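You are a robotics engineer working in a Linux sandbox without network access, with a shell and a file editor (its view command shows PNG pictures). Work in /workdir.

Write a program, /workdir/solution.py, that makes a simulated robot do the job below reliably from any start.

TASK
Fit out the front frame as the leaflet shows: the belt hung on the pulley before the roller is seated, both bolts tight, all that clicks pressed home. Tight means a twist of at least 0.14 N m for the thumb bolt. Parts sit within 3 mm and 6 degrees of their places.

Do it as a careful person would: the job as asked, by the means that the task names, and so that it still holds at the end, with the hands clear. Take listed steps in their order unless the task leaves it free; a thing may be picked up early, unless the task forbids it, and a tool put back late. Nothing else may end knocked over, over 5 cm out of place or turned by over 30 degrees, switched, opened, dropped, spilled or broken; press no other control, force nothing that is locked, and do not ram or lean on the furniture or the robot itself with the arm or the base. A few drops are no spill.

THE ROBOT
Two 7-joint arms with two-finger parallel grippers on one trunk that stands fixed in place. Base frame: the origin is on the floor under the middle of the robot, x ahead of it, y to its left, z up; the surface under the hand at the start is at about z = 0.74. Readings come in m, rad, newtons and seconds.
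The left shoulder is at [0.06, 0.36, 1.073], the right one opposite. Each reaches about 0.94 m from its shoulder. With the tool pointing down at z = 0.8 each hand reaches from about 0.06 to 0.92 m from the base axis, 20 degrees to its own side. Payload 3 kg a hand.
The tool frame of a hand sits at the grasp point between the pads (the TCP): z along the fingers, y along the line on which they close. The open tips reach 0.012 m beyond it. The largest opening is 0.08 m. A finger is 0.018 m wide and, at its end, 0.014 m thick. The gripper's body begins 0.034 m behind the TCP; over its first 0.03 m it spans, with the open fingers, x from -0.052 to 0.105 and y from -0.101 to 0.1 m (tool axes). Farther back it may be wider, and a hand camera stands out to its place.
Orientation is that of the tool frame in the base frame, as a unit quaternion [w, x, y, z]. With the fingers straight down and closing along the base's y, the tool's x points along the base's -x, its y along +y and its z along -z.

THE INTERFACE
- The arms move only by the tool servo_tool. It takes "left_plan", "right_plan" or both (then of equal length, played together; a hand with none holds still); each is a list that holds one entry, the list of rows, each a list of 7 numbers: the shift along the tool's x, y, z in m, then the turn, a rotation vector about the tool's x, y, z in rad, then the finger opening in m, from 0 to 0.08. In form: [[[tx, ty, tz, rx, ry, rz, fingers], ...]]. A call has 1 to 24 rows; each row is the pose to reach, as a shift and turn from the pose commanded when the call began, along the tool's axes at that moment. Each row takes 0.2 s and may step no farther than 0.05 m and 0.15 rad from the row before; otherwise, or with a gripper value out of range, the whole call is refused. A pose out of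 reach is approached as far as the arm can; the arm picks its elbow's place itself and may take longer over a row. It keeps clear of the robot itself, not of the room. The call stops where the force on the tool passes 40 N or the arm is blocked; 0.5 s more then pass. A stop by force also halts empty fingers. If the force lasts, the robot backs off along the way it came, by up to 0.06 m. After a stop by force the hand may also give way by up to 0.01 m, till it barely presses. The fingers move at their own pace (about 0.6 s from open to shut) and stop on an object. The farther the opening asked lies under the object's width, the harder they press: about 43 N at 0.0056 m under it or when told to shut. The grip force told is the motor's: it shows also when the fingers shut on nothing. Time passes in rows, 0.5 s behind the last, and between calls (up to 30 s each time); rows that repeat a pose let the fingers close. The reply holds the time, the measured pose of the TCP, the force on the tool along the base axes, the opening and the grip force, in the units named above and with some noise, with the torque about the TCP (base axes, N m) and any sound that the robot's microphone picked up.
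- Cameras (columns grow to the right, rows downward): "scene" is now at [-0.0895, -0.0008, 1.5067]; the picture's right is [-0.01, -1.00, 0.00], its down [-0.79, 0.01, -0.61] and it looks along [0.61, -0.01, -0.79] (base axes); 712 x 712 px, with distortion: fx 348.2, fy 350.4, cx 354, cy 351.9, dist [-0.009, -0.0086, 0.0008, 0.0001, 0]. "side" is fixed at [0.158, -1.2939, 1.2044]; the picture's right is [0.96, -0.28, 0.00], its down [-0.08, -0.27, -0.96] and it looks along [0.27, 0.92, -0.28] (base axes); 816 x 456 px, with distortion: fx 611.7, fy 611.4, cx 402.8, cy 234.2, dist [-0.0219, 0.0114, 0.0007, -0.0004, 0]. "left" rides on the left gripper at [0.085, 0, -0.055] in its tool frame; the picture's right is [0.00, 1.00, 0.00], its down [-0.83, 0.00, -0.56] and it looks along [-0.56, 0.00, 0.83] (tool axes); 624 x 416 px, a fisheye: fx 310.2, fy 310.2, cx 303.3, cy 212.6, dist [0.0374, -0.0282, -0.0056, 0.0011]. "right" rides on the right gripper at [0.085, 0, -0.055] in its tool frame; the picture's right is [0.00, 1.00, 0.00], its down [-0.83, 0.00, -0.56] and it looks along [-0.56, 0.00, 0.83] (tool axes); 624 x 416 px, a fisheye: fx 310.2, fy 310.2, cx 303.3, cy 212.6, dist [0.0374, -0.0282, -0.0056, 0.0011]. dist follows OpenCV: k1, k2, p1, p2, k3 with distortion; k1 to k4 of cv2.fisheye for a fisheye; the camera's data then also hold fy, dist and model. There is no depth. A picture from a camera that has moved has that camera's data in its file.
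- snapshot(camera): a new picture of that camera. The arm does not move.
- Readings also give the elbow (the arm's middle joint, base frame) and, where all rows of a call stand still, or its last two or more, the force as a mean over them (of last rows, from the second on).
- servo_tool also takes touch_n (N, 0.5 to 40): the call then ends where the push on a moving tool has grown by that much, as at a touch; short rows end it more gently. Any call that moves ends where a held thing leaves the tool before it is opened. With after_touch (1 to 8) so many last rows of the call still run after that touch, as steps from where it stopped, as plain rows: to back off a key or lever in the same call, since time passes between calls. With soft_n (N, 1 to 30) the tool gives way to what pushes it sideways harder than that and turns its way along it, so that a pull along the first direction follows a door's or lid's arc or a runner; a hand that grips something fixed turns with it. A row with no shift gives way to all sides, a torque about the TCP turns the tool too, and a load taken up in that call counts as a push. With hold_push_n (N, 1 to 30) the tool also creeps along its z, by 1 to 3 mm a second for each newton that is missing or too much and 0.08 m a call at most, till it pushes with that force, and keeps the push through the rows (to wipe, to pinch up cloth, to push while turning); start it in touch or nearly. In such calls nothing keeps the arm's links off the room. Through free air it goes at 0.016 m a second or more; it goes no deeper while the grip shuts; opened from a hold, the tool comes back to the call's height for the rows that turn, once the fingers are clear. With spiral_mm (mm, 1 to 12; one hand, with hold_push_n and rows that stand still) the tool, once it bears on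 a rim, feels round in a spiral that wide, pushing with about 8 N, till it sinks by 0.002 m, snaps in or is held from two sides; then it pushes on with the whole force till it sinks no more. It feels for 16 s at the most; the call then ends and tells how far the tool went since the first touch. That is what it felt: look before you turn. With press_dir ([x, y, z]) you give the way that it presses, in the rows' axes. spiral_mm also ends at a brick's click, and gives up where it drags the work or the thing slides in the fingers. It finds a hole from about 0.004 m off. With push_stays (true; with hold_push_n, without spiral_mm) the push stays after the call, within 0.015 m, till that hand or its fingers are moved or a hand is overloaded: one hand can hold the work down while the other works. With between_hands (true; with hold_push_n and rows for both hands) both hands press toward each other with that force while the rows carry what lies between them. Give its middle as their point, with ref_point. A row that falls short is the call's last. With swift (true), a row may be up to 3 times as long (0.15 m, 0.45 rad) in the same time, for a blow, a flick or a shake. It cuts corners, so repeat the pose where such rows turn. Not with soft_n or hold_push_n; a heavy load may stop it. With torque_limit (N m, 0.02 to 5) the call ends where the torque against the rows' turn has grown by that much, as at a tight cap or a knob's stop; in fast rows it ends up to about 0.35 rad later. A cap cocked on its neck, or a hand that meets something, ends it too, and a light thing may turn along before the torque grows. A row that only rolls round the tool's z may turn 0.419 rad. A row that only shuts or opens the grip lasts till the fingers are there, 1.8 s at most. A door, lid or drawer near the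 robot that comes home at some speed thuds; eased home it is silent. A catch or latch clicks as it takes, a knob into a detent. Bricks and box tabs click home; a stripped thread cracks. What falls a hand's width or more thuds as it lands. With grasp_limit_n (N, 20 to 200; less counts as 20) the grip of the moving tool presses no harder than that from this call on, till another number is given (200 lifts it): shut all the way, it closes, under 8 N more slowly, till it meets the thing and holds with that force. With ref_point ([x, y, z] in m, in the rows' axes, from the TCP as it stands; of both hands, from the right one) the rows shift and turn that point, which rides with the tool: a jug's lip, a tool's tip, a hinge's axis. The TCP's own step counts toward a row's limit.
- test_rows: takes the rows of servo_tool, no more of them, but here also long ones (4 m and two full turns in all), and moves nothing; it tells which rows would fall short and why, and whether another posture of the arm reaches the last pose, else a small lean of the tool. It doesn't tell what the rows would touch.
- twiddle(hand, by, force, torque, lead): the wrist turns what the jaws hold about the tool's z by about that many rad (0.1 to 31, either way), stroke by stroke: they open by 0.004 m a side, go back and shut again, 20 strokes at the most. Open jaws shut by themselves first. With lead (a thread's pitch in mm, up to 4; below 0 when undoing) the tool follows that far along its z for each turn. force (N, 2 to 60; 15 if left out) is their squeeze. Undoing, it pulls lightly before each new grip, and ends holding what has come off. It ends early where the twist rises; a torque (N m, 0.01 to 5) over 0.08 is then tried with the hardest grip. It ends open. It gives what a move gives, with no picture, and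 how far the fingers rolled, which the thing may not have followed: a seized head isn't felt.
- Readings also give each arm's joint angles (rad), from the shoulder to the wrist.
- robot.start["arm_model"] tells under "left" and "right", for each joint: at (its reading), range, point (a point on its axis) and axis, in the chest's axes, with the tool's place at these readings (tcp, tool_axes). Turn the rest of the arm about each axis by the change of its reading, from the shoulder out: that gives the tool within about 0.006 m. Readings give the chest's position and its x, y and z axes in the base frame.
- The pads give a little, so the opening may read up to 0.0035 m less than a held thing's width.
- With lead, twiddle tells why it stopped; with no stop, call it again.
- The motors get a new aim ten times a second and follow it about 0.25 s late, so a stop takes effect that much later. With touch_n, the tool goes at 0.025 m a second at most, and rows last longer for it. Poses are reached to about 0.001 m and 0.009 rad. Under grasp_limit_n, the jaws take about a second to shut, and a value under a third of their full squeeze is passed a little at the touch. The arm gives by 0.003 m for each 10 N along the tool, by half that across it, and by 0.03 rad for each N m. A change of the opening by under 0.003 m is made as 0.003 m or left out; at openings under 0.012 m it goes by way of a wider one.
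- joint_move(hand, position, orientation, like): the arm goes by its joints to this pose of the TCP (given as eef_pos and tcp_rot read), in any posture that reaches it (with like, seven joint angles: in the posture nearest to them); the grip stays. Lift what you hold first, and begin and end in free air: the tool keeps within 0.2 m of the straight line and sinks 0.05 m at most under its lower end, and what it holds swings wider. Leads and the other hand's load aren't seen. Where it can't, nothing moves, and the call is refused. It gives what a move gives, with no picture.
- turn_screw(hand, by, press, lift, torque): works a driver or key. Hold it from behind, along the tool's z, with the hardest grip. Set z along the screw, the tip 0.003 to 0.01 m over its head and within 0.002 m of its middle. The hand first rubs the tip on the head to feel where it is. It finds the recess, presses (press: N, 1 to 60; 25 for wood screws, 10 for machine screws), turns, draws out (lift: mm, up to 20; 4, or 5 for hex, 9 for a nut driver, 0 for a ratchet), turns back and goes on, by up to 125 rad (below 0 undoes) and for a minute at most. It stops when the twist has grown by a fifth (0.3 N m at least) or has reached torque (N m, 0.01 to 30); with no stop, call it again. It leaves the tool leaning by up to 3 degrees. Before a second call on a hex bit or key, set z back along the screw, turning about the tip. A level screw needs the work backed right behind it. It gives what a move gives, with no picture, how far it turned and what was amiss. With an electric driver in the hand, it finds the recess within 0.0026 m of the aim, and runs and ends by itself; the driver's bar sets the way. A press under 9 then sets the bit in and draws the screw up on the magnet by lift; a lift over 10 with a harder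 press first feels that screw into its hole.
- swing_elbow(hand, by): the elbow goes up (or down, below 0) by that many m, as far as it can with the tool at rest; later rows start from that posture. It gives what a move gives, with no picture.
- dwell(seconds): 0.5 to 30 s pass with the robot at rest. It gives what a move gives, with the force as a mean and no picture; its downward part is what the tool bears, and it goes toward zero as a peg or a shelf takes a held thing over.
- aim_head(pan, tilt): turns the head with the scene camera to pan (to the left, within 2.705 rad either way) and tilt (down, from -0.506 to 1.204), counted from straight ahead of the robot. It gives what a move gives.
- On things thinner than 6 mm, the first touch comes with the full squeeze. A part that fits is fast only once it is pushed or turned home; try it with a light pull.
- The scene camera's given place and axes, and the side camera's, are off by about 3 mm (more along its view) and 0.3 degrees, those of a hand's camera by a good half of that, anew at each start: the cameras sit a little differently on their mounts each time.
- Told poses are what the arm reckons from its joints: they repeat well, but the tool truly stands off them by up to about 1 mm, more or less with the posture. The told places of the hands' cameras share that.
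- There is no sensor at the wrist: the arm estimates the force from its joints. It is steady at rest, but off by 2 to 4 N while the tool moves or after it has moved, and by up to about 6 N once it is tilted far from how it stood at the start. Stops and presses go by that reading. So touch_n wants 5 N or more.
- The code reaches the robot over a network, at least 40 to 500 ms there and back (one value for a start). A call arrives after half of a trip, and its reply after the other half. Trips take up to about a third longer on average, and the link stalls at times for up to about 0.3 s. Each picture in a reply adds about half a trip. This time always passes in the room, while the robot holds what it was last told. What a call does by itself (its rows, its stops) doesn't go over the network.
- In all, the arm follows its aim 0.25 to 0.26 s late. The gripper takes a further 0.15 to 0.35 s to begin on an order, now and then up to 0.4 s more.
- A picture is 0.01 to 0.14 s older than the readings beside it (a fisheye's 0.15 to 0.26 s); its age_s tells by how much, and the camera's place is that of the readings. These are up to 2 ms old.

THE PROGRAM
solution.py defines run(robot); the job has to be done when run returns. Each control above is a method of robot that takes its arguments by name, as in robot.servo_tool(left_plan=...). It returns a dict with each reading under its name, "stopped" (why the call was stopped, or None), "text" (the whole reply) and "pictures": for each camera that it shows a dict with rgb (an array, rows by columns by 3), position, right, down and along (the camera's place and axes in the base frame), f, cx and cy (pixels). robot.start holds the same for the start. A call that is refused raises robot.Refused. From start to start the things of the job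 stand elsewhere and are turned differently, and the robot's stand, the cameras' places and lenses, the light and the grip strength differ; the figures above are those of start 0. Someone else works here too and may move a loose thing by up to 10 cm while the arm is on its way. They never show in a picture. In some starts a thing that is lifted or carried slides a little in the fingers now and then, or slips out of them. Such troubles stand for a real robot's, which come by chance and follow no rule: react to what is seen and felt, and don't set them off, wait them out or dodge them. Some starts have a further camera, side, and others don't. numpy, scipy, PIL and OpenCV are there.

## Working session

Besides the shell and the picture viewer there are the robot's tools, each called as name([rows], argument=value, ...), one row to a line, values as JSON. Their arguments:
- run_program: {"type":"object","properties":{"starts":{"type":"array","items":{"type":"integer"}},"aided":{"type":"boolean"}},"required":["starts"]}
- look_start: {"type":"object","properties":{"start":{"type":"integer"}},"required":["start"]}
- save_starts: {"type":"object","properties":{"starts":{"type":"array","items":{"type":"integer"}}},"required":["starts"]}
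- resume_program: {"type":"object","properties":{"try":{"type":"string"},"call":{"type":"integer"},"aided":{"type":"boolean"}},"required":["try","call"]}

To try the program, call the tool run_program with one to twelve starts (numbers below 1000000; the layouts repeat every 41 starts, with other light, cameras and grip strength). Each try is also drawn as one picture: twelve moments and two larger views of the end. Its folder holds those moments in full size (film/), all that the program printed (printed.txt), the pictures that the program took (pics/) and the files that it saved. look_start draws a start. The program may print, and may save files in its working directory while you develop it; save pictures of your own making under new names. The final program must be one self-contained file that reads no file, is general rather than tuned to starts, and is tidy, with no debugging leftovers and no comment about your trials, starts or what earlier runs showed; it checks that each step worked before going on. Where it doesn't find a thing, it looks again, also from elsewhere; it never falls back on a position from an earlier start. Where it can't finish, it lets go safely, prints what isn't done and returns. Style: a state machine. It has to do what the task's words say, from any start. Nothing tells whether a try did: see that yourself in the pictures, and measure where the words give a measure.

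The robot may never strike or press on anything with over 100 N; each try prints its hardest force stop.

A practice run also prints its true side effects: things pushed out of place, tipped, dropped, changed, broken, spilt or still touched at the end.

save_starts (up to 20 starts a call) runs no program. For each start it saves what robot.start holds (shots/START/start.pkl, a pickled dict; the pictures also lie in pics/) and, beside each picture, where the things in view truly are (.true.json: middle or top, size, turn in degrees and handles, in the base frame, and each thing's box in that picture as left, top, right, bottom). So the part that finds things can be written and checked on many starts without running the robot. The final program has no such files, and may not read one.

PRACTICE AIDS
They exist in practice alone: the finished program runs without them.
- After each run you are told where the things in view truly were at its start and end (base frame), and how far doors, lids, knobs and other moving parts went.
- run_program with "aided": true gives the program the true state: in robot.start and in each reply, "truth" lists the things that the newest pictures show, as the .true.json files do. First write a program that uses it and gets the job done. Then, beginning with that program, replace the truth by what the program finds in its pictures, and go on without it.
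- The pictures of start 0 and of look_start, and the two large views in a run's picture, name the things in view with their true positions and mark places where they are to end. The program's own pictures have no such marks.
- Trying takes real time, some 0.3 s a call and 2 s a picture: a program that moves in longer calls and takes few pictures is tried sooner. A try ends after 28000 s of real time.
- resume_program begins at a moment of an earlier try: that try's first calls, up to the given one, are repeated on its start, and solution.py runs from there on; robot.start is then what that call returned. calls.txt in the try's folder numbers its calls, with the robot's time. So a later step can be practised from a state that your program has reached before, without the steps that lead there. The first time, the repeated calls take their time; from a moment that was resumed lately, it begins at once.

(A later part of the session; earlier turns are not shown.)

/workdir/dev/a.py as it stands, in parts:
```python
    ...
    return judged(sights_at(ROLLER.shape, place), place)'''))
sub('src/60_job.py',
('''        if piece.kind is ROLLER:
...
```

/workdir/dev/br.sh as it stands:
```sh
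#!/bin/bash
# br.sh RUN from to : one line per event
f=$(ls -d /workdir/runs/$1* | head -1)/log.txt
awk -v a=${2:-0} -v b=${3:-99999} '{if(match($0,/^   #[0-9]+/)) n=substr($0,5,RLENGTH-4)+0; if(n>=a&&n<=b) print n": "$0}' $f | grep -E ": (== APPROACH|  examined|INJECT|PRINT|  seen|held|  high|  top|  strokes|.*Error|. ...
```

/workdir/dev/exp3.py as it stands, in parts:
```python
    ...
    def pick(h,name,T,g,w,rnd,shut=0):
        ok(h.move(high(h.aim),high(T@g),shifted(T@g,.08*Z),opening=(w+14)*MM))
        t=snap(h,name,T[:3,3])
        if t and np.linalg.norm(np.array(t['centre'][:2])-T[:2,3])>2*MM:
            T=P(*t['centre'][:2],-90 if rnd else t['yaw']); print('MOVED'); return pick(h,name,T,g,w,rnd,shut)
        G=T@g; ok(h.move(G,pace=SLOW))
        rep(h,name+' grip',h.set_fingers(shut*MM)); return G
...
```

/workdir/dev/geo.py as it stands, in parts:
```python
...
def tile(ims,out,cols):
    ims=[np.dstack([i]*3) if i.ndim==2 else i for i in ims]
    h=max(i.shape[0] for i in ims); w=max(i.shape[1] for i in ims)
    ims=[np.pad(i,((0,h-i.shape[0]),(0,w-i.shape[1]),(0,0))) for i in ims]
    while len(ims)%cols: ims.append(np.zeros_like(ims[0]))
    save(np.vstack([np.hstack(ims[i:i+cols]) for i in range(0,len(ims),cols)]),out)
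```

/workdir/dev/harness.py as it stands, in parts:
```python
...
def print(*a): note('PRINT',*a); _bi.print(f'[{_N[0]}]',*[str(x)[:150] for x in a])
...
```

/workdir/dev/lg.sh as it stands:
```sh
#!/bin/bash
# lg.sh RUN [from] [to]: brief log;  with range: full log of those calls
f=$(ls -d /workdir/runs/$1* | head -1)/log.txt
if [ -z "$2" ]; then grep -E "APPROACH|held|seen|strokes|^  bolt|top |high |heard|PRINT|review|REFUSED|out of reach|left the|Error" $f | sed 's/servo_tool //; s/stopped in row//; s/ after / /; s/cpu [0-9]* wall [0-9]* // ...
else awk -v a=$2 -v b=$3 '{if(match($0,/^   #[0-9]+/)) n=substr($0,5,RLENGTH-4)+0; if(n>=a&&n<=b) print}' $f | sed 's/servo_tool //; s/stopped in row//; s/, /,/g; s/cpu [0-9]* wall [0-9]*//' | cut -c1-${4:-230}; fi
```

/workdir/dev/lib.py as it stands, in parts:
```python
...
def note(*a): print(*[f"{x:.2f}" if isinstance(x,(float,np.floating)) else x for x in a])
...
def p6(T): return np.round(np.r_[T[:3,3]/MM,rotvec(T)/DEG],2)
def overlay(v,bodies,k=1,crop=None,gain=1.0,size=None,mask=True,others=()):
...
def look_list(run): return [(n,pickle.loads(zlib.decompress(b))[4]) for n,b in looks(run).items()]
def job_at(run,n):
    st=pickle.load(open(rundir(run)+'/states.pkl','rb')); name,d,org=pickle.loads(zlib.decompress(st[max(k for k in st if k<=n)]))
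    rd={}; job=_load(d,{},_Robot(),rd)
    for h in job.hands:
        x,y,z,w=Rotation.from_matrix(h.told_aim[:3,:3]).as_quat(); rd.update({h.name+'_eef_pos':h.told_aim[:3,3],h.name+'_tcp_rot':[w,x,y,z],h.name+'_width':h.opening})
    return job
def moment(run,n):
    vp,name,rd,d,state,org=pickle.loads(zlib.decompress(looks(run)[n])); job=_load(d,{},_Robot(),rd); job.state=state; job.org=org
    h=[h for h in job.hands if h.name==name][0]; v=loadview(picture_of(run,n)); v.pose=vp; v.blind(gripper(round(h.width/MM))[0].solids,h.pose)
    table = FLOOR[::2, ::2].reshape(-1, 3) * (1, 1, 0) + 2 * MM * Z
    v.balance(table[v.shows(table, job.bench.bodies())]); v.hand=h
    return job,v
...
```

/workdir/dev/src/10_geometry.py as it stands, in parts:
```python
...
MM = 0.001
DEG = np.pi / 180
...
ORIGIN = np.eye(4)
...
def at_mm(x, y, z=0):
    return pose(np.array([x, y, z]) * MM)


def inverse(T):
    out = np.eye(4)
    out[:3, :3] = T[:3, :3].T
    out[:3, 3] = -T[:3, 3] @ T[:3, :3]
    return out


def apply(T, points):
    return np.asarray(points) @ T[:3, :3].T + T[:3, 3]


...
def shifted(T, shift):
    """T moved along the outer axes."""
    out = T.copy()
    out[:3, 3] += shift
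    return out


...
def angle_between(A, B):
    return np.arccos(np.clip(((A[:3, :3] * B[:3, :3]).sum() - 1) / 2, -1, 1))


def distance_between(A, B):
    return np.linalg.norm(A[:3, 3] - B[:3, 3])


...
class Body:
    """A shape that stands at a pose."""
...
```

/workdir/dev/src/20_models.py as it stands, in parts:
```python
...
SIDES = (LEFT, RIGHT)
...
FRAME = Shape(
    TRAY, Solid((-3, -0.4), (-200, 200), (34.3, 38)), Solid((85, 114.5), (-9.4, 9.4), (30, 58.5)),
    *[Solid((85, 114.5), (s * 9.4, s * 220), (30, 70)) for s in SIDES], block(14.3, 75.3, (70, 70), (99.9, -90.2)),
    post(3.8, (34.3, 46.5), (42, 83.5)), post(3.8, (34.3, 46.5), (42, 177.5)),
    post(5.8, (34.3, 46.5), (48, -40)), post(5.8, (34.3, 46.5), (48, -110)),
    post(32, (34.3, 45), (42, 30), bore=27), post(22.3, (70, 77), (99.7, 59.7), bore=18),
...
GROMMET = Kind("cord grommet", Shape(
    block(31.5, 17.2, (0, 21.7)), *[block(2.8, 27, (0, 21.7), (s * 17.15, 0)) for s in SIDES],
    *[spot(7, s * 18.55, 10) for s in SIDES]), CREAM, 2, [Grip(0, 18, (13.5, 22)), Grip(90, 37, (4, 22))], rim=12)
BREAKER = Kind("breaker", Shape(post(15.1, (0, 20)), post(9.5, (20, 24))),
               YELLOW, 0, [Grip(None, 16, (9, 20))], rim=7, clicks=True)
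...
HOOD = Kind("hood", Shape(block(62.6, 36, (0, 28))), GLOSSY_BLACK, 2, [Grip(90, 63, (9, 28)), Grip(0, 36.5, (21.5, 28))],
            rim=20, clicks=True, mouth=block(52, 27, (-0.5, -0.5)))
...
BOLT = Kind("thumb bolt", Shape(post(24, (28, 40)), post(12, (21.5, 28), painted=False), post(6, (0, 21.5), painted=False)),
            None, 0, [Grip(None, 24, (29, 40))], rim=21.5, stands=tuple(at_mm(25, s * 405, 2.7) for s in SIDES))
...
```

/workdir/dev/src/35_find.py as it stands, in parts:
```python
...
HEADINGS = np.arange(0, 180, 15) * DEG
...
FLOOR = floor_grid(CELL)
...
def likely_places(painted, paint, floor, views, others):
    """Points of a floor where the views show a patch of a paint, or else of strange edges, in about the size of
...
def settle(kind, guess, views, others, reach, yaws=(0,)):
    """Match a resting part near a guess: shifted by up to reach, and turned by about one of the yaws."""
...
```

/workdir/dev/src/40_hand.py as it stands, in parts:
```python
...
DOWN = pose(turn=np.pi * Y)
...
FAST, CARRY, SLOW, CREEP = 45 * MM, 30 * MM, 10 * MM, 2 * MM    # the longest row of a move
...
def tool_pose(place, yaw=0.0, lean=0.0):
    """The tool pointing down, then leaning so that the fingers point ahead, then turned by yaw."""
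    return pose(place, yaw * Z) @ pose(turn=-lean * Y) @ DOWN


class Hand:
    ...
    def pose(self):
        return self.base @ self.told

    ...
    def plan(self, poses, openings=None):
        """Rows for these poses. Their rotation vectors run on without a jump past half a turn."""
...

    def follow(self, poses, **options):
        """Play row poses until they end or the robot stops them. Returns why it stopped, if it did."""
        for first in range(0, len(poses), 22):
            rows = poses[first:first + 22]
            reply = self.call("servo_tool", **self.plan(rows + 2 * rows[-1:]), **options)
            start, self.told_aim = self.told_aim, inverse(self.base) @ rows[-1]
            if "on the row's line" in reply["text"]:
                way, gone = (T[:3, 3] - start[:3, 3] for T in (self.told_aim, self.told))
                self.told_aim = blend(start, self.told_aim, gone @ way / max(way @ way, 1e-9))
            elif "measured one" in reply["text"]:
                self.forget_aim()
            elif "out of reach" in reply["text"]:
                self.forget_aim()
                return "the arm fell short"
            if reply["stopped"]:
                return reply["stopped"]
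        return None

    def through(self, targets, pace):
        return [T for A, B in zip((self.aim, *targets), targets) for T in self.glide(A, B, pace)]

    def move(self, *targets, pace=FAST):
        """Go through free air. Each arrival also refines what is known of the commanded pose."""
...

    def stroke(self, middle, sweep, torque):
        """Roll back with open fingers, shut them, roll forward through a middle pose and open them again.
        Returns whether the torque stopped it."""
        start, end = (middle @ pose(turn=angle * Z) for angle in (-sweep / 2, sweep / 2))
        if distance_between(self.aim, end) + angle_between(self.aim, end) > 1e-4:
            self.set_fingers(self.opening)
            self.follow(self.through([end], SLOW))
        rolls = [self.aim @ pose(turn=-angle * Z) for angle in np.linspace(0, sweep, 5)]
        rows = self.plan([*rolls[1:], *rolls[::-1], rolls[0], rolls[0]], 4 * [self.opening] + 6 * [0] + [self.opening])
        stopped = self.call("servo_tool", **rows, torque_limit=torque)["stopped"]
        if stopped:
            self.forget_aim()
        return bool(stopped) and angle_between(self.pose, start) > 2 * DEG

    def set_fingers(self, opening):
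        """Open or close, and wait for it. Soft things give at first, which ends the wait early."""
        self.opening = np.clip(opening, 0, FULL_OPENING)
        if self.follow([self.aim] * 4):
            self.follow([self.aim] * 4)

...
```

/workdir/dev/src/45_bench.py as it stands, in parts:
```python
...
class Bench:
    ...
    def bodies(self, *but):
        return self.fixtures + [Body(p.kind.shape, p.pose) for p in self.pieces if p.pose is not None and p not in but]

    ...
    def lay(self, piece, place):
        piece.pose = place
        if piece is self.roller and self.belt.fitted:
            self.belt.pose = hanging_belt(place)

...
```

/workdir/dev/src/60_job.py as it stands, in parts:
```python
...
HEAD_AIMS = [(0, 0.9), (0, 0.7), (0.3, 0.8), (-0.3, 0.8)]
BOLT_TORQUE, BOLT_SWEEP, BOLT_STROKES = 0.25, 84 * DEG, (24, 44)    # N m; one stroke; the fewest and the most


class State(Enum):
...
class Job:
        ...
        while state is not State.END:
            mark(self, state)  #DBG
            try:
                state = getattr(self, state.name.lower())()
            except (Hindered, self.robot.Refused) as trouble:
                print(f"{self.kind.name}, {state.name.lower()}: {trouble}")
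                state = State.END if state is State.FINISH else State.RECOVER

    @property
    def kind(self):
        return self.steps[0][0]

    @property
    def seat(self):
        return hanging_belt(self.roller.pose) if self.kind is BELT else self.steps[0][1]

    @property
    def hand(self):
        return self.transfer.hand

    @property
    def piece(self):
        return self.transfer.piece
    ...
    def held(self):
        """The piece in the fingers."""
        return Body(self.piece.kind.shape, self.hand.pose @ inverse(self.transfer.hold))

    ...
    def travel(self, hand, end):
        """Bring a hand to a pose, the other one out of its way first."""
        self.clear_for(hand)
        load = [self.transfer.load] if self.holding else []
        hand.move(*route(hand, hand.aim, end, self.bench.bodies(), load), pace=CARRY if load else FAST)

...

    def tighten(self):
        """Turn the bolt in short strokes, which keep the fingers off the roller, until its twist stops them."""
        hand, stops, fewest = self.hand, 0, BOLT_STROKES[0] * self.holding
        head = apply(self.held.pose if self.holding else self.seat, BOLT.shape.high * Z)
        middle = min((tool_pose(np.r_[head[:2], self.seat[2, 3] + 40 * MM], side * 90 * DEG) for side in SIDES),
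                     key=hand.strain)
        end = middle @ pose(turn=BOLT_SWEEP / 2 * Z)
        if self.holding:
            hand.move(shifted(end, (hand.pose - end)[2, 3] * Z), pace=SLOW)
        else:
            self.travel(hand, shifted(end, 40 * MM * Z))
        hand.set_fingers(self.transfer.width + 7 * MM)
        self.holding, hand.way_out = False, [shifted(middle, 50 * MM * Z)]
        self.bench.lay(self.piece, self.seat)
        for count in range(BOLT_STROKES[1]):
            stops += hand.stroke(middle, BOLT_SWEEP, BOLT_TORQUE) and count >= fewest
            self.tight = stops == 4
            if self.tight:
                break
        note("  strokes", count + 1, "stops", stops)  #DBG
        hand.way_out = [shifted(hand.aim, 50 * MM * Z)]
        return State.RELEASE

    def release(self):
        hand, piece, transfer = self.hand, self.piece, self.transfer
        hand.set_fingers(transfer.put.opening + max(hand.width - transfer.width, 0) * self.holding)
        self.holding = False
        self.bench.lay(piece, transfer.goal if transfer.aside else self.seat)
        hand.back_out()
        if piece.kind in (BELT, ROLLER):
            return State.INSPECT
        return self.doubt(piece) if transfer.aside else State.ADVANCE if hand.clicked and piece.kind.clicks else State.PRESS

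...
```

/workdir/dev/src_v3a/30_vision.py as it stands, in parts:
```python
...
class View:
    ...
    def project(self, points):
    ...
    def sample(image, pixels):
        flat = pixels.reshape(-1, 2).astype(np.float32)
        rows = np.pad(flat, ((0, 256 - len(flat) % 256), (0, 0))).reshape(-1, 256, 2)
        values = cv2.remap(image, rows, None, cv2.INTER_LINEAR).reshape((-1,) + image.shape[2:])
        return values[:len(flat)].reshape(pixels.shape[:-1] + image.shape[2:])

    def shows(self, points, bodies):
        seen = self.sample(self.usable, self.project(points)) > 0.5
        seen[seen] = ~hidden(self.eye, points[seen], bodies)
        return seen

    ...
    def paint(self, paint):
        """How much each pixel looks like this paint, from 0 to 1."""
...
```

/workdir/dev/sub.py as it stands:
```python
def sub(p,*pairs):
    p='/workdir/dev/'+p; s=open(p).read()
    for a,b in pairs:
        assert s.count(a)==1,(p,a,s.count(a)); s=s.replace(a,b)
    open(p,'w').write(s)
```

```bash
cd /workdir/dev; python - <<'E'
from sub import sub
s=open('src/40_hand.py').read()
a=s.index('    def stroke('); b=s.index('    def set_fingers(')
s=s[:a]+'''    def wind(self, end, sweep):
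        """Turn what stands between the fingers by two strokes that finish at a pose. Returns the twist that it
        bears at last, which the arm is rid of as the fingers open."""
        if distance_between(self.aim, end) + angle_between(self.aim, end) > 1e-4:
            self.follow(self.through([end], SLOW))
        back = [end @ pose(turn=-angle * Z) for angle in np.linspace(0, sweep, 5)]
        stopped = self.follow(2 * [*back, *back[::-1], end], 2 * (5 * [self.opening] + 6 * [0]) + [0, 0])
        loaded = self.torque
        self.set_fingers(self.opening)
        note("  twist", loaded - self.torque)  #DBG
        return 0 if stopped else loaded - self.torque

'''+s[b:]
open('src/40_hand.py','w').write(s)
sub('src/40_hand.py',
('def follow(self, poses, **options):','def follow(self, poses, openings=None, **options):'),
('**self.plan(rows + 2 * rows[-1:]), **options)','**self.plan(rows + 2 * rows[-1:], openings), **options)'),
('''    @property
    def joints(self):''','''    @property
    def torque(self):
        """The torque on the tool about the vertical."""
        return self.readings[self.name + "_wrist_torque"][2]

    @property
    def joints(self):'''))
s=open('src/60_job.py').read()
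a=s.index('    def tighten('); b=s.index('    def release(')
s=s[:a]+'''    def tighten(self):
        """Turn the bolt in short strokes, which keep the fingers off the roller, until it has twice borne the twist asked."""
        hand, firm = self.hand, 0
        head = apply(self.held.pose if self.holding else self.seat, BOLT.shape.high * Z)
        middle = min((tool_pose(np.r_[head[:2], self.seat[2, 3] + 40 * MM], side * 90 * DEG) for side in SIDES),
                     key=hand.strain)
        end = middle @ pose(turn=BOLT_SWEEP / 2 * Z)
        if self.holding:
            hand.move(shifted(end, (hand.pose - end)[2, 3] * Z), pace=SLOW)
        else:
            self.travel(hand, shifted(end, 40 * MM * Z))
        hand.set_fingers(self.transfer.width + 7 * MM)
        self.holding, hand.way_out = False, [shifted(end, 50 * MM * Z)]
        self.bench.lay(self.piece, self.seat)
        for _ in range(BOLT_WINDINGS):
            firm += hand.wind(end, BOLT_SWEEP) > BOLT_TWIST
            self.tight = firm == 2
            if self.tight:
                break
        return State.RELEASE

'''+s[b:]
open('src/60_job.py','w').write(s)
sub('src/60_job.py',('BOLT_TORQUE, BOLT_SWEEP, BOLT_STROKES = 0.25, 84 * DEG, (24, 44)    # N m; one stroke; the fewest and the most\n','BOLT_TWIST, BOLT_SWEEP, BOLT_WINDINGS = 0.155, 84 * DEG, 22     # N m; one stroke; the most pairs of strokes in one go\n'))
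E
f() { ./lg.sh $1 $2 $3 210 | grep -v -E "test_rows|snapshot|search|leads|^== (REC|CHO)" | sed -E 's/\(the readings are from after the stop\); the commanded pose.*//; s/ after #[0-9]+ try [0-9]+//; s/ \[0\.[0-9]+,0\.[0-9]+\]//'; echo; }; f 029_start15 36 52; f 029_start17 24 29
```

```text
   #36 right rows=6 t=112 p=[-196.4,377.2,35.0] F=[1,-1,0] w=43.9 g=31 
== CARRY power module 
   #37 right rows=6 t=114 p=[-196.6,377.3,59.6] F=[0,-1,-2] w=43.9 g=31 
   #38 right rows=24 t=120 p=[42.3,130.0,134.2] F=[0,0,-2] w=43.9 g=31 
   #39 right rows=6 t=122 p=[42.7,130.2,94.0] F=[0,-1,-1] w=43.9 g=31 
      TRUE finned power module [46.0,130.0,74.0] yaw -90.00 tilt 0
held 1.04 [0.1,0.3,0.0] 1.33 [-1.9,4.0,0.2] 1.33 [-1.9,4.0,0.2]
== LOWER power module 
   #41 right rows=4 t=125 p=[42.3,129.7,88.1] F=[1,-1,-2] w=43.9 g=31 
   #42 right rows=15 touch_n=8 t=128 p=[42.2,130.1,80.5] F=[0,-1,1] w=43.9 g=32  8 (right hand): TOUCH
  high 11.30
   #43 right rows=8 hold_push_n=12 spiral_mm=4 t=146 p=[39.4,130.6,68.1] F=[16,3,4] w=43.9 g=31 the right tool went since the first touch: [-0.0017,0.0,-0.0008]
   #44 right rows=5 t=147 p=[34.4,131.2,82.7] F=[1,0,-2] w=43.9 g=31 
PRINT power module,lower: the arm did not arrive
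== CARRY power module 
   #45 right rows=7 t=150 p=[42.7,129.4,119.4] F=[0,0,-1] w=43.9 g=31 
   #46 right rows=24 t=155 p=[255.2,-153.5,301.7] F=[1,0,-1] w=43.9 g=31 
   #47 right rows=21 t=160 p=[308.4,-363.6,60.5] F=[2,0,-2] w=43.9 g=31 
      TRUE finned power module [311.0,-363.0,42.0] yaw -110.00 tilt 2
held 0.96 [-0.1,-0.1,0.3] 1.40 [-3.0,3.0,0.4] 1.52 [-2.1,3.8,5.1]
== LOWER power module 
   #49 right rows=4 t=164 p=[306.9,-366.9,54.6] F=[1,1,-1] w=43.9 g=31 
   #50 right rows=14 touch_n=8 t=167 p=[306.9,-366.6,34.7] F=[2,0,2] w=43.9 g=30 
== RELEASE power module 
   #51 right rows=6 t=169 p=[306.9,-366.7,33.9] F=[1,0,1] w=55.8 g=0 
   #52 right rows=9 t=172 p=[306.6,-366.4,87.6] F=[0,-1,0] w=55.8 g=0 
== EXAMINE power module 

== APPROACH power module  | right cost 5.88 piece [-183.8,362.3,-0.0,-0.0,-0.0,-0.1] hold [-0.0,-0.0,33.5,0.0,-0.0,90.0] open 56.00 way 2 
   #25 right rows=24 t=64 p=[-120.4,303.2,111.2] F=[0,-1,-1] w=80.1 g=0 
   #26 right rows=5 t=65 p=[-184.0,362.3,103.2] F=[0,1,0] w=80.1 g=0 
      TRUE finned power module [-183.0,363.0,15.0] yaw -91.00 tilt 0
  registered [-0.0,-0.0,0.0,0.0,0.0,0.0] score 0.00 points 0
  seen [0.9,2.1,0.0,-0.0,0.0,-0.5] 1.46 1.00
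  review thumb bolt [24.1,404.5,2.7,0.0,-0.0,-0.0] 0.81 0.80
== GRASP power module 
   #28 right rows=20 touch_n=8 t=70 p=[-182.8,364.2,42.4] F=[-1,-1,0] w=56.0 g=0  18 (right hand): TOUCH
PRINT power module,grasp: the hand met something on its way down
   #29 right rows=6 t=72 p=[-182.8,364.3,42.5] F=[-1,-1,0] w=56.0 g=0 
== SEARCH power module 
```

```bash
cd /workdir/dev; cat > f.sh <<'E'
#!/bin/bash
./lg.sh $1 $2 $3 260 | grep -v -E "test_rows|snapshot|search|leads|^== (REC|CHO|SEA)|registered|review|match |stand " | sed -E 's/\(the readings are from after the stop\); the commanded pose.*//; s/ after #[0-9]+ try [0-9]+//; s/ \[0\.[0-9]+,0\.[0-9]+\]//; s/ t=[0-9]+//; s/\.0+\b//g; s/^ +//; s/the force on the tool passed its limit/LIMIT/; s/ \((left|right) hand\)//; s/rows=/r/; s/touch_n=/tn/' | cut -c1-${4:-190}; echo
E
chmod +x f.sh; ./f.sh 029_start17 30 46 | tail -12;  ./f.sh 029_start32 72 79; ./f.sh 029_start32 141 148;  ./f.sh 029_start32 183 187; ./f.sh 029_start32 283 289
```

```text
#39 left r14 p=[-1.7,654.8,353.1] F=[0,-1,0] w=80.1 g=0 
== APPROACH power module  | right cost 10.32 piece [-205.7,342.5,0,0,0,0.1] hold [0,0.5,34.9,-7.9,7.9,89.8] open 56 way 2 
#41 right r24 p=[68.8,83.1,179.2] F=[-2,0,-2] w=80.1 g=0 
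#42 right r12 p=[-206.4,342.7,104.5] F=[0,0,0] w=80.1 g=0 
TRUE finned power module [-206,344,15] yaw -90 tilt 0
seen [-0.6,1.5,0,-0,0,-0.1] 1.51 1
== GRASP power module 
#44 right r20 tn8 p=[-206.5,344.6,34.9] F=[-1,0,0] w=56 g=0 
#45 right r6 p=[-206.4,344.6,35] F=[0,1,-1] w=43.7 g=30 
== CARRY power module 
#46 right r6 p=[-206.5,344.4,59.7] F=[0,-1,-3] w=43.7 g=30 

#72 right r15 tn8 p=[47.4,-39.4,66.4] F=[-1,0,0] w=19.4 g=24  8: TOUCH
high 11.33
#73 right r8 hold_push_n=12 spiral_mm=4 p=[46.7,-40.1,54.5] F=[-1,0,0] w=23.3 g=12 the right tool went since the first touch: [-0.0007,-0.0006,-0.0115] |  8: it sank and bears again,or is he
#74 right r23 tn27 p=[48.1,-39.2,50.7] F=[-8,-2,23] w=23.5 g=13 
high -4.37
== RELEASE motor pad 
#75 right r6 p=[48.4,-39.2,50.7] F=[0,1,0] w=31.5 g=0 
#76 right r10 p=[47.2,-39.7,46.8] F=[0,1,0] w=30.8 g=0  3: LIMIT at 40 N 
PRINT motor pad,release:  3: LIMIT at 40 N 
== APPROACH motor pad  | right cost 0.71 piece [48,-40,34,0,0,0] hold [-0.5,0,20.9,0,-10,0] open 36 way 2 
#78 right r10 p=[48,-39.8,124.7] F=[1,1,0] w=79.4 g=0 
TRUE motor pad [114,400,9] yaw -65 tilt 0
TRUE motor pad [48,-40,43] yaw -84 tilt 0
seen [0.1,-0.2,0,0,-0,-0] 1.60 1
== GRASP motor pad 

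#141 right r12 tn8 p=[98,58.5,99.6] F=[-1,-1,1] w=14.8 g=29  8: TOUCH
high 5.92
#142 right r8 hold_push_n=12 spiral_mm=4 p=[97.5,58.5,95] F=[-2,-1,2] w=14.8 g=29 the right tool went since the first touch: [-0.0009,-0.0005,-0.0054] |  8: it sank and bears again,or is hel
#143 right r23 tn27 p=[98.3,59,92.2] F=[-8,-5,22] w=14.8 g=29 heard: snap
== RELEASE breaker 
#144 right r6 p=[98.1,58.9,92] F=[0,0,0] w=22.8 g=0 
#145 right r10 p=[98.3,59.2,91.7] F=[0,1,0] w=22.8 g=0  2: LIMIT at 40 N 
PRINT breaker,release:  2: LIMIT at 40 N 
#146 right r24 p=[-124.9,-576.8,320.5] F=[0,0,0] w=22.8 g=0 
#147 right r6 p=[-200.6,-625.6,350.7] F=[0,1,-1] w=22.8 g=0 
== APPROACH breaker  | left cost 1.62 piece [99.8,59.8,70,0,0,0] hold [-1,0,23.4,0,-20,0] open 28 way 2 

#183 left r24 p=[-128.3,172.9,152.8] F=[0,-1,-1] w=79.7 g=0 
#184 left r11 p=[-217.3,224,114.3] F=[-1,-1,1] w=79.7 g=0 
seen [-0.3,-0.7,0.1,0,-0,-1.5] 1.43 1
== GRASP switch 
#186 left r24 tn8 p=[-215.8,223.6,106.5] F=[-1,-2,0] w=30.3 g=0 left hand out of reach,approached as far as the arm can: row 5 (row 5: joint 6 at its end (1 is at the shoulder); short by 0.0
PRINT switch,grasp: the arm fell short
#187 left r6 p=[-215.8,223.8,106.6] F=[-1,-2,0] w=30.3 g=0 

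#283 left r18 p=[-198.5,655.7,353.3] F=[0,0,-1] w=70.4 g=0 
== APPROACH belt  | right cost 0.50 piece [-159.3,-393.6,0.1,-0,-0,-0] hold [48.2,2.1,16.6,-35.2,35.2,84.9] open 20 way 2 
#285 right r12 p=[-170.3,-440.7,86.6] F=[0,0,-1] w=80.1 g=0 
TRUE drive roller [-187,0,73] yaw -90 tilt 0
TRUE ribbed belt [-159,-394,4] yaw -90 tilt 0
seen [-0.4,-0.7,0.1,0,-0,-0] 1.88 0.76
== GRASP belt 
#287 right r20 tn8 p=[-170.9,-441.7,16.2] F=[0,0,-1] w=19.6 g=0 
#288 right r6 p=[-170.9,-441.7,16.3] F=[0,0,-1] w=0 g=23 
PRINT belt,grasp: the fingers closed to 0 mm
#289 right r6 p=[-170.9,-441.7,16.3] F=[0,1,-1] w=20.1 g=0 
```

```bash
cd /workdir/dev; ./f.sh 029_start32 290 310 | grep -m1 "TRUE ribbed"; ./f.sh 029_start32 149 170 150 | grep -v TRUE | head -24; ./f.sh 029_start19 126 160 150; ./br.sh 029_start19 160 215
```

```text
TRUE ribbed belt [-137,-307,4] yaw -89 tilt 0
#149 left r23 p=[97.3,59,160.8] F=[-4,0,0] w=79.7 g=0 
seen [0.1,-0.1,0,-0,0,0] 1.53 0.77
== GRASP breaker 
#151 left r20 tn8 p=[97.8,59.2,91.8] F=[-2,-1,1] w=28.2 g=0 
#152 left r6 p=[99.6,61.7,92.7] F=[2,1,1] w=15 g=29 
== CARRY breaker 
#153 left r6 p=[97.5,59.1,116.5] F=[-2,0,0] w=15 g=29 heard: pop
#154 left r4 p=[97.4,60.3,110.5] F=[-2,-1,0] w=15 g=29 
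held 0.95 [0.4,0.1,-0.1] 1.33 [-2.8,0.9,-0.1] 1.33 [-2.8,0.9,-0.1]
== LOWER breaker 
#156 left r4 p=[96.3,62.7,105] F=[0,-1,0] w=15 g=29 
#157 left r12 tn8 p=[96.4,62.5,100] F=[0,0,1] w=15 g=29  7: TOUCH
high 6.68
#158 left r8 hold_push_n=12 spiral_mm=4 p=[99.5,61,94] F=[0,1,1] w=15 g=29 the left tool went since the first touch: [0.003,-0.0013,-0.006] |  8: it s
#159 left r23 tn27 p=[99.4,61.4,92.6] F=[-2,-1,3] w=15 g=30 heard: snap |  19: TOUCH
== RELEASE breaker 
#160 left r6 p=[99,61.7,91] F=[-1,1,1] w=23.5 g=2 
#161 left r9 p=[97.4,63.1,142.9] F=[0,0,-1] w=23 g=0 
== ADVANCE breaker 
== APPROACH cord grommet  | left cost 3.06 piece [-147.5,242.4,0,-0,0,89.9] hold [-1.4,0,28.3,0,-28,0] open 30 way 2 
#163 left r11 p=[-148.2,243.4,98.3] F=[0,2,2] w=80.1 g=0 
seen [-0.1,-0.2,0,-0,-0,0.2] 1.59 1
== GRASP cord grommet 
#165 left r20 tn8 p=[-147.3,243.7,29] F=[0,0,2] w=29.6 g=0 
#126 right r11 p=[-186,24,146.3] F=[0,2,-1] w=48.6 g=0 
== INSPECT breaker 
#127 right r8 p=[-186.9,-123.6,143.7] F=[-2,3,0] w=79.6 g=0 
seen [0,-0.2,0,0,0,0] 1.77 1
== APPROACH breaker  | right cost 18.50 piece [-121.8,-167,-0,-0,-0,-0] hold [-0,0,27,0,-0,0] open 29.83 way 2 aside
#130 right r11 p=[-121.2,-166.6,96.8] F=[0,1,0] w=79.6 g=0 
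seen [0.4,-0.2,0,-0,-0,-0] 1.67 0.55
== GRASP breaker 
#132 right r20 tn8 p=[-120.4,-166.7,26.5] F=[0,2,1] w=30.1 g=0 
#133 right r6 p=[-118.6,-166.2,29.2] F=[1,2,6] w=12.5 g=36 
== CARRY breaker 
#134 right r6 p=[-119.3,-166.3,31.6] F=[-3,2,7] w=8.8 g=36  2: LIMIT at 40 N 
PRINT breaker,carry:  2: LIMIT at 40 N 
#135 right r6 p=[-119.2,-166.4,31.7] F=[0,2,-1] w=29.7 g=0 
#137 right r15 p=[-91.9,-164.5,193.3] F=[-1,0,-1] w=79.9 g=0 
#140 right r16 p=[-168.7,-164.1,194.6] F=[-1,2,-1] w=79.9 g=0 
== EXAMINE breaker 
#143 right r6 p=[-137.2,-174.1,129.8] F=[-2,2,0] w=79.9 g=0 
#146 right r24 p=[-88.3,-153.3,120] F=[0,1,-1] w=79.9 g=0 
#147 right r3 p=[-87.3,-151.8,120] F=[-1,2,0] w=79.9 g=0 
#150 right r17 p=[-125,-219.1,120.3] F=[0,0,0] w=79.9 g=0 
examined breaker [-133,-170.4,-0.2,0,0,-0] centre [-133. -170.   12.] tilt 0.01 1.60 1
== APPROACH breaker  | right cost 23.16 piece [-133,-170.4,-0.2,0,0,-0] hold [-0,0,27,0,-0,0] open 30.81 way 2 aside
#153 right r8 p=[-132,-170.2,96.2] F=[0,2,-1] w=79.9 g=0 
seen [0.1,-0.2,0,-0,-0,0] 1.73 0.15
== GRASP breaker 
#155 right r20 tn8 p=[-131.8,-170.3,26.7] F=[0,2,1] w=31 g=0 
#156 right r6 p=[-128.1,-168.9,30.6] F=[4,3,9] w=8.6 g=36 
PRINT breaker,grasp: the fingers closed to 9 mm
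#157 right r6 p=[-128.5,-168.9,30.8] F=[0,2,-1] w=30.6 g=0 
#158 right r10 p=[-132.4,-170.1,96.5] F=[0,2,0] w=30.6 g=0 
#160 right r10 p=[-90.5,-163.8,194.7] F=[0,1,-1] w=80.1 g=0 


174: examined breaker [-147. -176. 12.] tilt 0.00 1.60 1.00
176: > breaker try 8 | left cost 27.70 [-147.1,-175.8,-0.2] hold [3.3,0,29.2,0,-20,0] open 80.00 way 2 aside seen [0,-1.2,0,0,0,0] 1.74 0.08; held 1.75 [0.8,0,0.4] 1.76 [-1.6,3,0.2] 1.82 [1.4,-0.1,-4.2];
200: examined breaker [310. 283. 12.] tilt 0.03 1.74 1.00
201: > breaker try 9 | left cost 0.75 [309.9,283.4,0] hold [-0.5,0,22.4,0,-10,0] open 28.00 way 2  seen [0.1,0.1,0,0,0,0] 1.75 1.00; held 1.55 [0.2,0.1,-0.9] 1.53 [-0.9,1,-0.5] 1.59 [0.4,-0.2,-4.5]; high 6.20;
```

```bash
cd /workdir/dev; OMP_NUM_THREADS=1 python - <<'E'
from lib import *
run='029_start19'
L=look_list(run); print([x for x in L if 128<x[0]<205])
ims=[]
for n in (131,144,148,151,154):
    job,v=moment(run,n); ims.append(overlay(v,[],2,np.array([-.13,-.17,.02]),1.2,(460,400),mask=False))
n=[k for k,s in L if 190<k<201 and s=='EXAMINE'][1]
job,v=moment(run,n); B=Body(BREAKER.shape,at_mm(309.9,283.4,0)); ims.append(overlay(v,[B],6,B.centre,1.1,(460,400),mask=False))
tile(ims,'/tmp/a.png',3)
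j=job_at(run,131); print(p6(j.transfer.pick.way[0]@DOWN)); j=job_at(run,154); print(p6(j.transfer.pick.way[0]@DOWN))
E
```

```text
[(131, 'APPROACH'), (138, 'SEARCH'), (141, 'SEARCH'), (144, 'EXAMINE'), (148, 'EXAMINE'), (151, 'EXAMINE'), (154, 'APPROACH'), (161, 'SEARCH'), (164, 'SEARCH'), (167, 'EXAMINE'), (171, 'EXAMINE'), (174, 'EXAMINE'), (179, 'APPROACH'), (186, 'CARRY'), (193, 'EXAMINE'), (197, 'EXAMINE'), (200, 'EXAMINE'), (203, 'APPROACH')]
[-120.44 -166.93   26.79   14.03   18.3   103.8 ]
[-131.67 -170.03   26.45   18.95   24.68  102.81]
```

View /tmp/a.png

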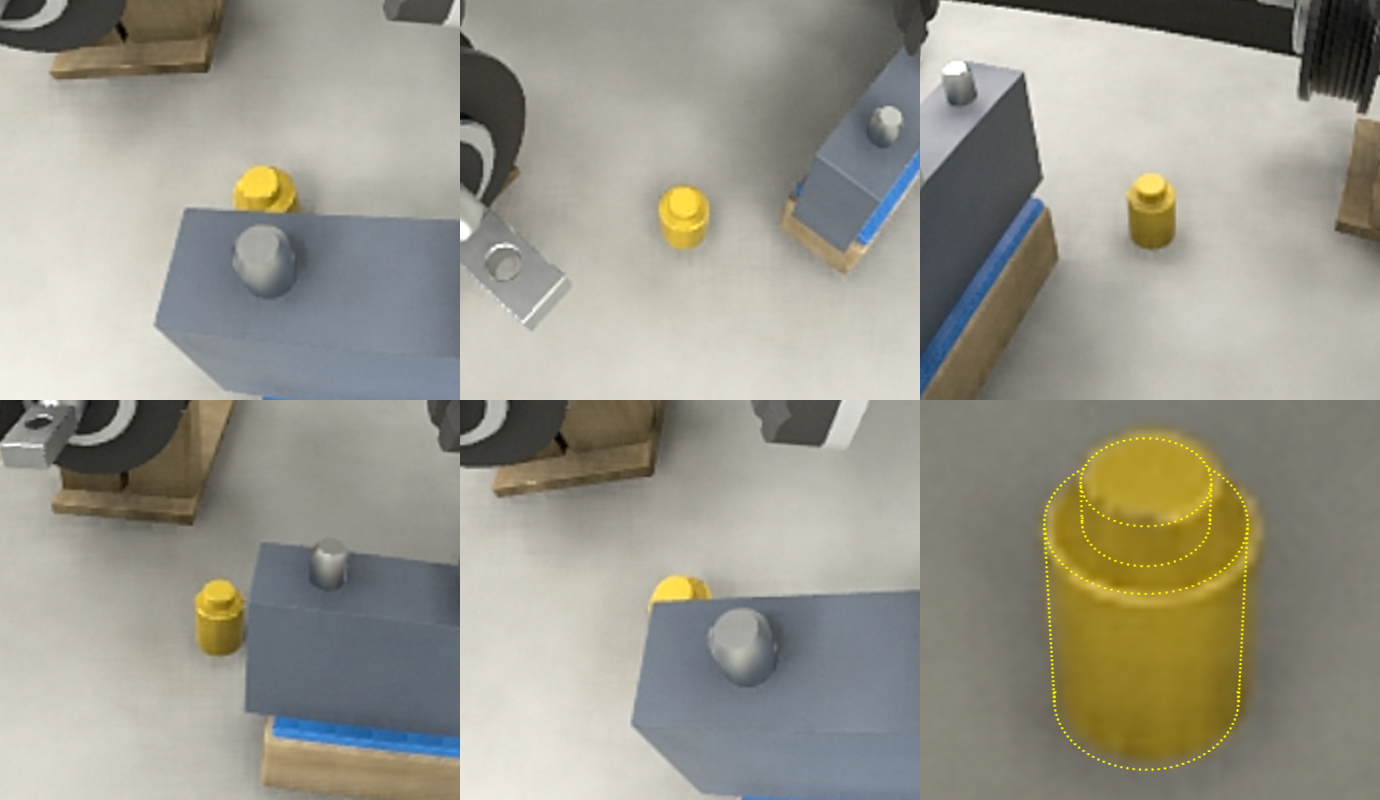

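```bash
cd /workdir/dev; ./br.sh 029_start19 270 470 230; grep -E "^== CHOOSE hood" /workdir/runs/029_start19/log.txt | cut -d' ' -f5-9 | tr '\n' ';'; ./f.sh 029_start27 136 148 170
```

```text
271: > wheel try 1 | left cost 0.20 [-59.8,404.5,4.4] hold [0,0,53,0,0,0] open 30.00 way 2  seen [-0.2,0.4,0,0,0,-0.7] 1.18 1.00; held 1.43 [0.3,-0.1,0.1] 1.57 [-1.2,1.8,-0.1] 1.58 [3.7,1.8,-10.2]; high 0.12; top 1.16; top 1.06;
288: > wheel try 1 | right cost 0.36 [-59.8,-405,4.1] hold [0,0,53,0,0,0] open 30.00 way 2  seen [-0.2,-0.4,0,0,0,-0.3] 1.12 1.00; held 1.74 [-0.3,-0.2,-0.1] 1.74 [0.2,-0.9,0.1] 1.75 [-1.9,-0.9,5]; high -0.34; top -0.22; top -0.22
304: > hood try 1 | right cost 0.96 [-41.9,-318.4,-0.4] hold [0,0,21,0,0,90] open 75.00 way 2  seen [0,0,-0.1,0,0,0] 1.90 1.00; held 1.57 [0.2,-0.3,-0.3] 1.57 [0.1,-0.3,-0.3] 1.58 [0.5,-0.8,1.3]; high 1.25;
318: > hood try 1 | left cost 0.51 [-42,341.2,0.1] hold [0,0,21,0,0,90] open 75.00 way 2  seen [-4.1,1.4,0,0,0,9.5] 0.04 1.00;
326: PRINT hood: no way to take it
338: examined hood [29. 54. 29.] tilt 16.83 0.97 0.61
338: PRINT hood: no way to take it
352: examined hood [12. 42. 26.] tilt 91.55 1.16 0.99
353: > hood try 10 | left cost 10.43 [26.1,42.4,26.2] hold [0,25.7,22.7,-50.5,50.5,79.3] open 80.00 way 2 aside seen [2.7,-0.4,0.1,-1.1,-8,0.2] 0.74 0.87;
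356: > hood try 11 | left cost 12.02 [26.1,39.7,26.2] hold [0,25.7,22.7,-50.5,50.5,79.3] open 80.00 way 2 aside seen [0.2,0,-0.1,0,0,0] 0.87 0.87;
359: PRINT hood,grasp: the hand met something on its way down
382: examined hood [-266. -207. 32.] tilt 49.28 0.33 1.00
398: examined hood [-55. 281. 14.] tilt 0.10 1.49 1.00
399: > hood try 14 | left cost 1.09 [-54.8,281.5,-0.2] hold [0,-0.5,22.4,7.9,-7.9,89.8] open 75.00 way 2  seen [0,0.1,0,0,0,0.1] 1.27 1.00; held 1.47 [0.2,-0.3,0.9] 1.25 [0.3,-0.3,0.9] 1.25 [0.3,-0.3,0.9]; high 5.50;
413: > belt try 1 | right cost 0.04 [-187,45.8,73] hold [0,-22,3,0,0,90] open 54.00 way 2 aside seen [0,0,0,0,0,0] 1.86 1.00; seen [0,0.1,0,0,0,0] 1.91 1.00;
424: > belt try 2 | right cost 0.65 [-179.8,-369.7,0] hold [48.2,2.1,16.6,-35.2,35.2,84.9] open 20.00 way 2  seen [-0.3,-0.5,0.1,0,0,0] 1.89 0.78; held 1.67 [0.7,0.3,0.9] 1.69 [0.9,1.1,0.5] 1.69 [0.9,1.1,0.5]; seen [0,0.1,0,0,0,0]
449: examined belt [-187. -166. 60.] tilt 89.96 1.77 0.76
452: > belt try 3 | right cost 2.15 [-186.7,-171.1,59.6] hold [16.7,51.2,4.7,69.3,69.3,69.3] open 24.00 way 2  seen [-0.1,0,0.1,-0.1,0,0] 1.89 0.86; seen [0,-0.2,0,0,0,0] 1.72 1.00;

#303 try 0 cpu 147;#316 try 0 cpu 149;#326 try 1 cpu 154;#338 try 5 cpu 835;#352 try 9 cpu 890;#355 try 10 cpu 891;#360 try 12 cpu 894;#398 try 13 cpu 937;#136 right r6 p=[-211.6,225.5,25.3] F=[0,0,1] w=35.4 g=29 
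== CARRY cord grommet 
#137 right r6 p=[-211.1,225.9,49.9] F=[-2,1,-2] w=35.4 g=29 
#138 right r24 p=[66.1,32.7,130.6] F=[-1,1,0] w=35.4 g=29 
#139 right r7 p=[99.8,-6.3,108.3] F=[-4,1,1] w=35.4 g=29 
TRUE cord grommet [101,-2,94] yaw 90 tilt 0
held 0.90 [0.4,-0.1,0.1] 1.83 [-1.1,-1.1,-0.6] 1.83 [-1.1,-1.1,-0.6]
== LOWER cord grommet 
#141 right r4 p=[98.7,-7.2,101.7] F=[-2,0,2] w=35.4 g=29 
#142 right r15 tn8 p=[99.7,-7,95.3] F=[0,-1,2] w=35.4 g=29  9: TOUCH
high 11.78
#143 right r8 hold_push_n=12 spiral_mm=4 p=[100,-7.5,95.3] F=[-3,1,2] w=35.4 g=29 the right tool went since the first touch: [0.0002,-0.0006,0.0001] |  8: it sank and bea
#144 right r23 tn27 p=[100.6,-6.9,95.3] F=[-4,2,2] w=35.4 g=29  18: TOUCH
high 11.78
#145 right r4 p=[99.5,-6.4,101.8] F=[-2,0,0] w=35.4 g=29 
#146 right r15 tn8 p=[99.9,-6.4,95.3] F=[-2,1,1] w=35.4 g=29  8: TOUCH
high 11.78
#147 right r8 hold_push_n=12 spiral_mm=7 p=[99.9,-2,95.3] F=[-2,7,8] w=35.4 g=29 the right tool went since the first touch: [-0.0002,0.0043,0]
PRINT cord grommet,lower: it does not sink into its seat
== CARRY cord grommet 
#148 right r7 p=[98.8,-10.7,129] F=[-2,1,0] w=35.4 g=29 
```

```bash
cd /workdir/dev; ./lg.sh 029_start19 320 327 200 | grep -E "match|review"; ./br.sh 029_start27 148 185;  OMP_NUM_THREADS=1 python - <<'E'
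from lib import *
ims=[]
job,v=moment('029_start27',140); h=job.hand; j2=job_at('029_start27',140)
B=Body(GROMMET.shape,h.pose@inverse(j2.transfer.hold)); print(p6(B.pose),p6(h.camera.mount),job.org,p6(h.camera.bench),p6(inverse(h.base)),p6(j2.transfer.hold@DOWN))
ims.append(overlay(v,[B,Body(FRAME,ORIGIN)],3,B.centre,1.1,(900,560),mask=False))
n=[k for k,s in look_list('029_start19') if 320<k<=326][-1]
job,v=moment('029_start19',n); j2=job_at('029_start19',326)
ims.append(overlay(v,[Body(p.kind.shape,p.pose) for p in j2.bench.loose if p.kind is HOOD],1.35,None,1.2,mask=False))
tile(ims,'/tmp/a.png',2)
E
```

```text
  match hood [13.8,31.8,34.3,-0.0,-0.0,89.9] 1.13 0.54 True
  match hood [58.3,237.6,-0.0,0.0,0.0,12.3] 0.85 0.50 False
  match hood [92.8,185.8,-0.0,-0.0,-0.0,-7.0] 0.71 0.06 False
 held 1.90 [-0.5,0.1,0.4] 1.95 [-1.2,0.5,0.5] 1.95 [-1.2,0.5,0.5];
165: examined cord grommet [ 182. -417. 11.] tilt 0.02 1.89 1.00
166: > cord grommet try 3 | right cost 2.37 [182.2,-417.4,0] hold [-1,0,27.9,0,-20,0] open 30.00 way 2  seen [-0.3,0.3,0,0,0,0.2] 1.45 1.00; held 1.80 [-1,0,0.7] 1.88 [-1.7,0.7,0.6] 1.90 [-1.5,1.1,4.2]; high 11.65; high -0.25; top -0.15; top -0.45;

[100.6    0.18  83.16   0.65   0.11  -0.42] [-0.08  0.29  3.92 -0.09  0.12  0.17] [0.65 0.04 0.74] [650.9   34.95 740.61  -0.03   0.02   0.01] [650.72  35.08 740.63  -0.04   0.04  -0.  ] [ -0.49  -6.86  25.05  21.45 -21.51  88.25]
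```

View /tmp/a.png

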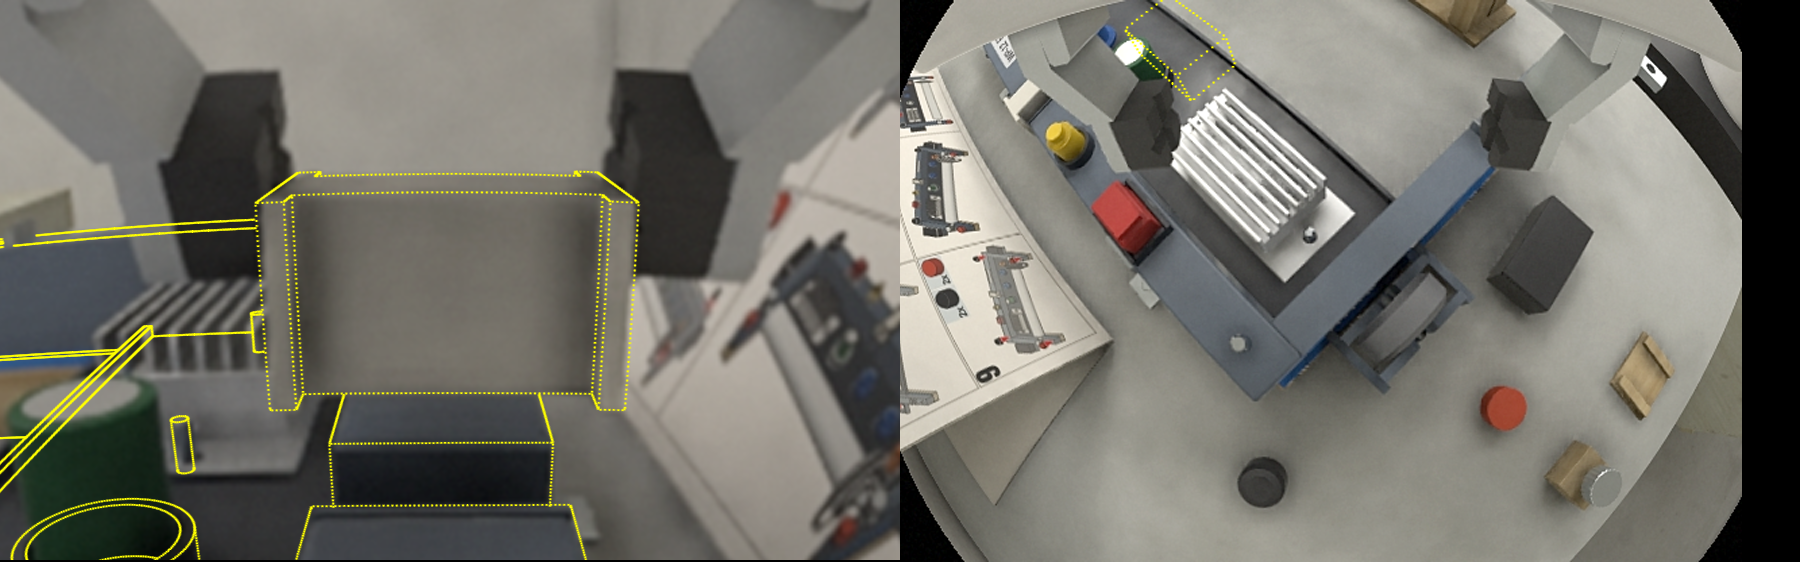

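```bash
cd /workdir/dev; OMP_NUM_THREADS=1 python - <<'E'
from lib import *
run='029_start19'
ns=[k for k,s in look_list(run) if 320<k<=326 and s=='SEARCH']; print(ns)
ms=[moment(run,n) for n in ns]; job=ms[-1][0]; views=[v for _,v in ms]; B=job.bench.bodies()
for c,p in likely_places(Body(HOOD.shape.painted,ORIGIN),HOOD.paint,FLOOR,views,B): print(round(c,2),p/MM)
m=settle(HOOD,at_mm(-55,281),views,B,.01,HEADINGS); print(p6(m.pose),m.score,m.share)
for v in views:
    P=np.array([[-55,281,28]])*MM; print(v.shows(P,B),v.sample(v.shades,v.project(P)),v.sample(v.paint(HOOD.paint),v.project(P)))
E
./lg.sh 029_start19 327 399 200 | grep -E "match|review|leads|search" | cut -c1-150 | head -30
```

```text
[323, 326]
0.41 [ 55.5 241.5   0. ]
0.41 [-259.5  196.5    0. ]
0.39 [-268.5  268.5    0. ]
0.38 [ 97.5 178.5   0. ]
0.37 [-268.5  226.5    0. ]
0.37 [13.5 31.5 34.3]
0.34 [-43.5 289.5   0. ]
0.33 [-268.5  376.5    0. ]
0.32 [ 94.5 112.5   0. ]
0.31 [-268.5  340.5    0. ]
[-54.54 281.2   -0.01   0.01  -0.01   5.85] 1.2719521178133049 1.0
[ True] [[0.87 0.87 0.9 ]] [0.]
[ True] [[0.32 0.32 0.33]] [1.]
  search 1 0.48 ['hood']
  leads []
  search 2 0.32 ['hood']
  leads []
  search 3 0.26 ['hood']
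  leads [(0.31,[-250.0,-184.0,18.0]),(0.27,[-260.0,-181.0,14.0]),(0.27,[-52.0,284.0,14.0])]
  search 4 0.23 ['hood']
  leads [(0.23,[-52.0,284.0,14.0]),(0.22,[-250.0,305.0,18.0]),(0.22,[-52.0,284.0,18.0])]
```

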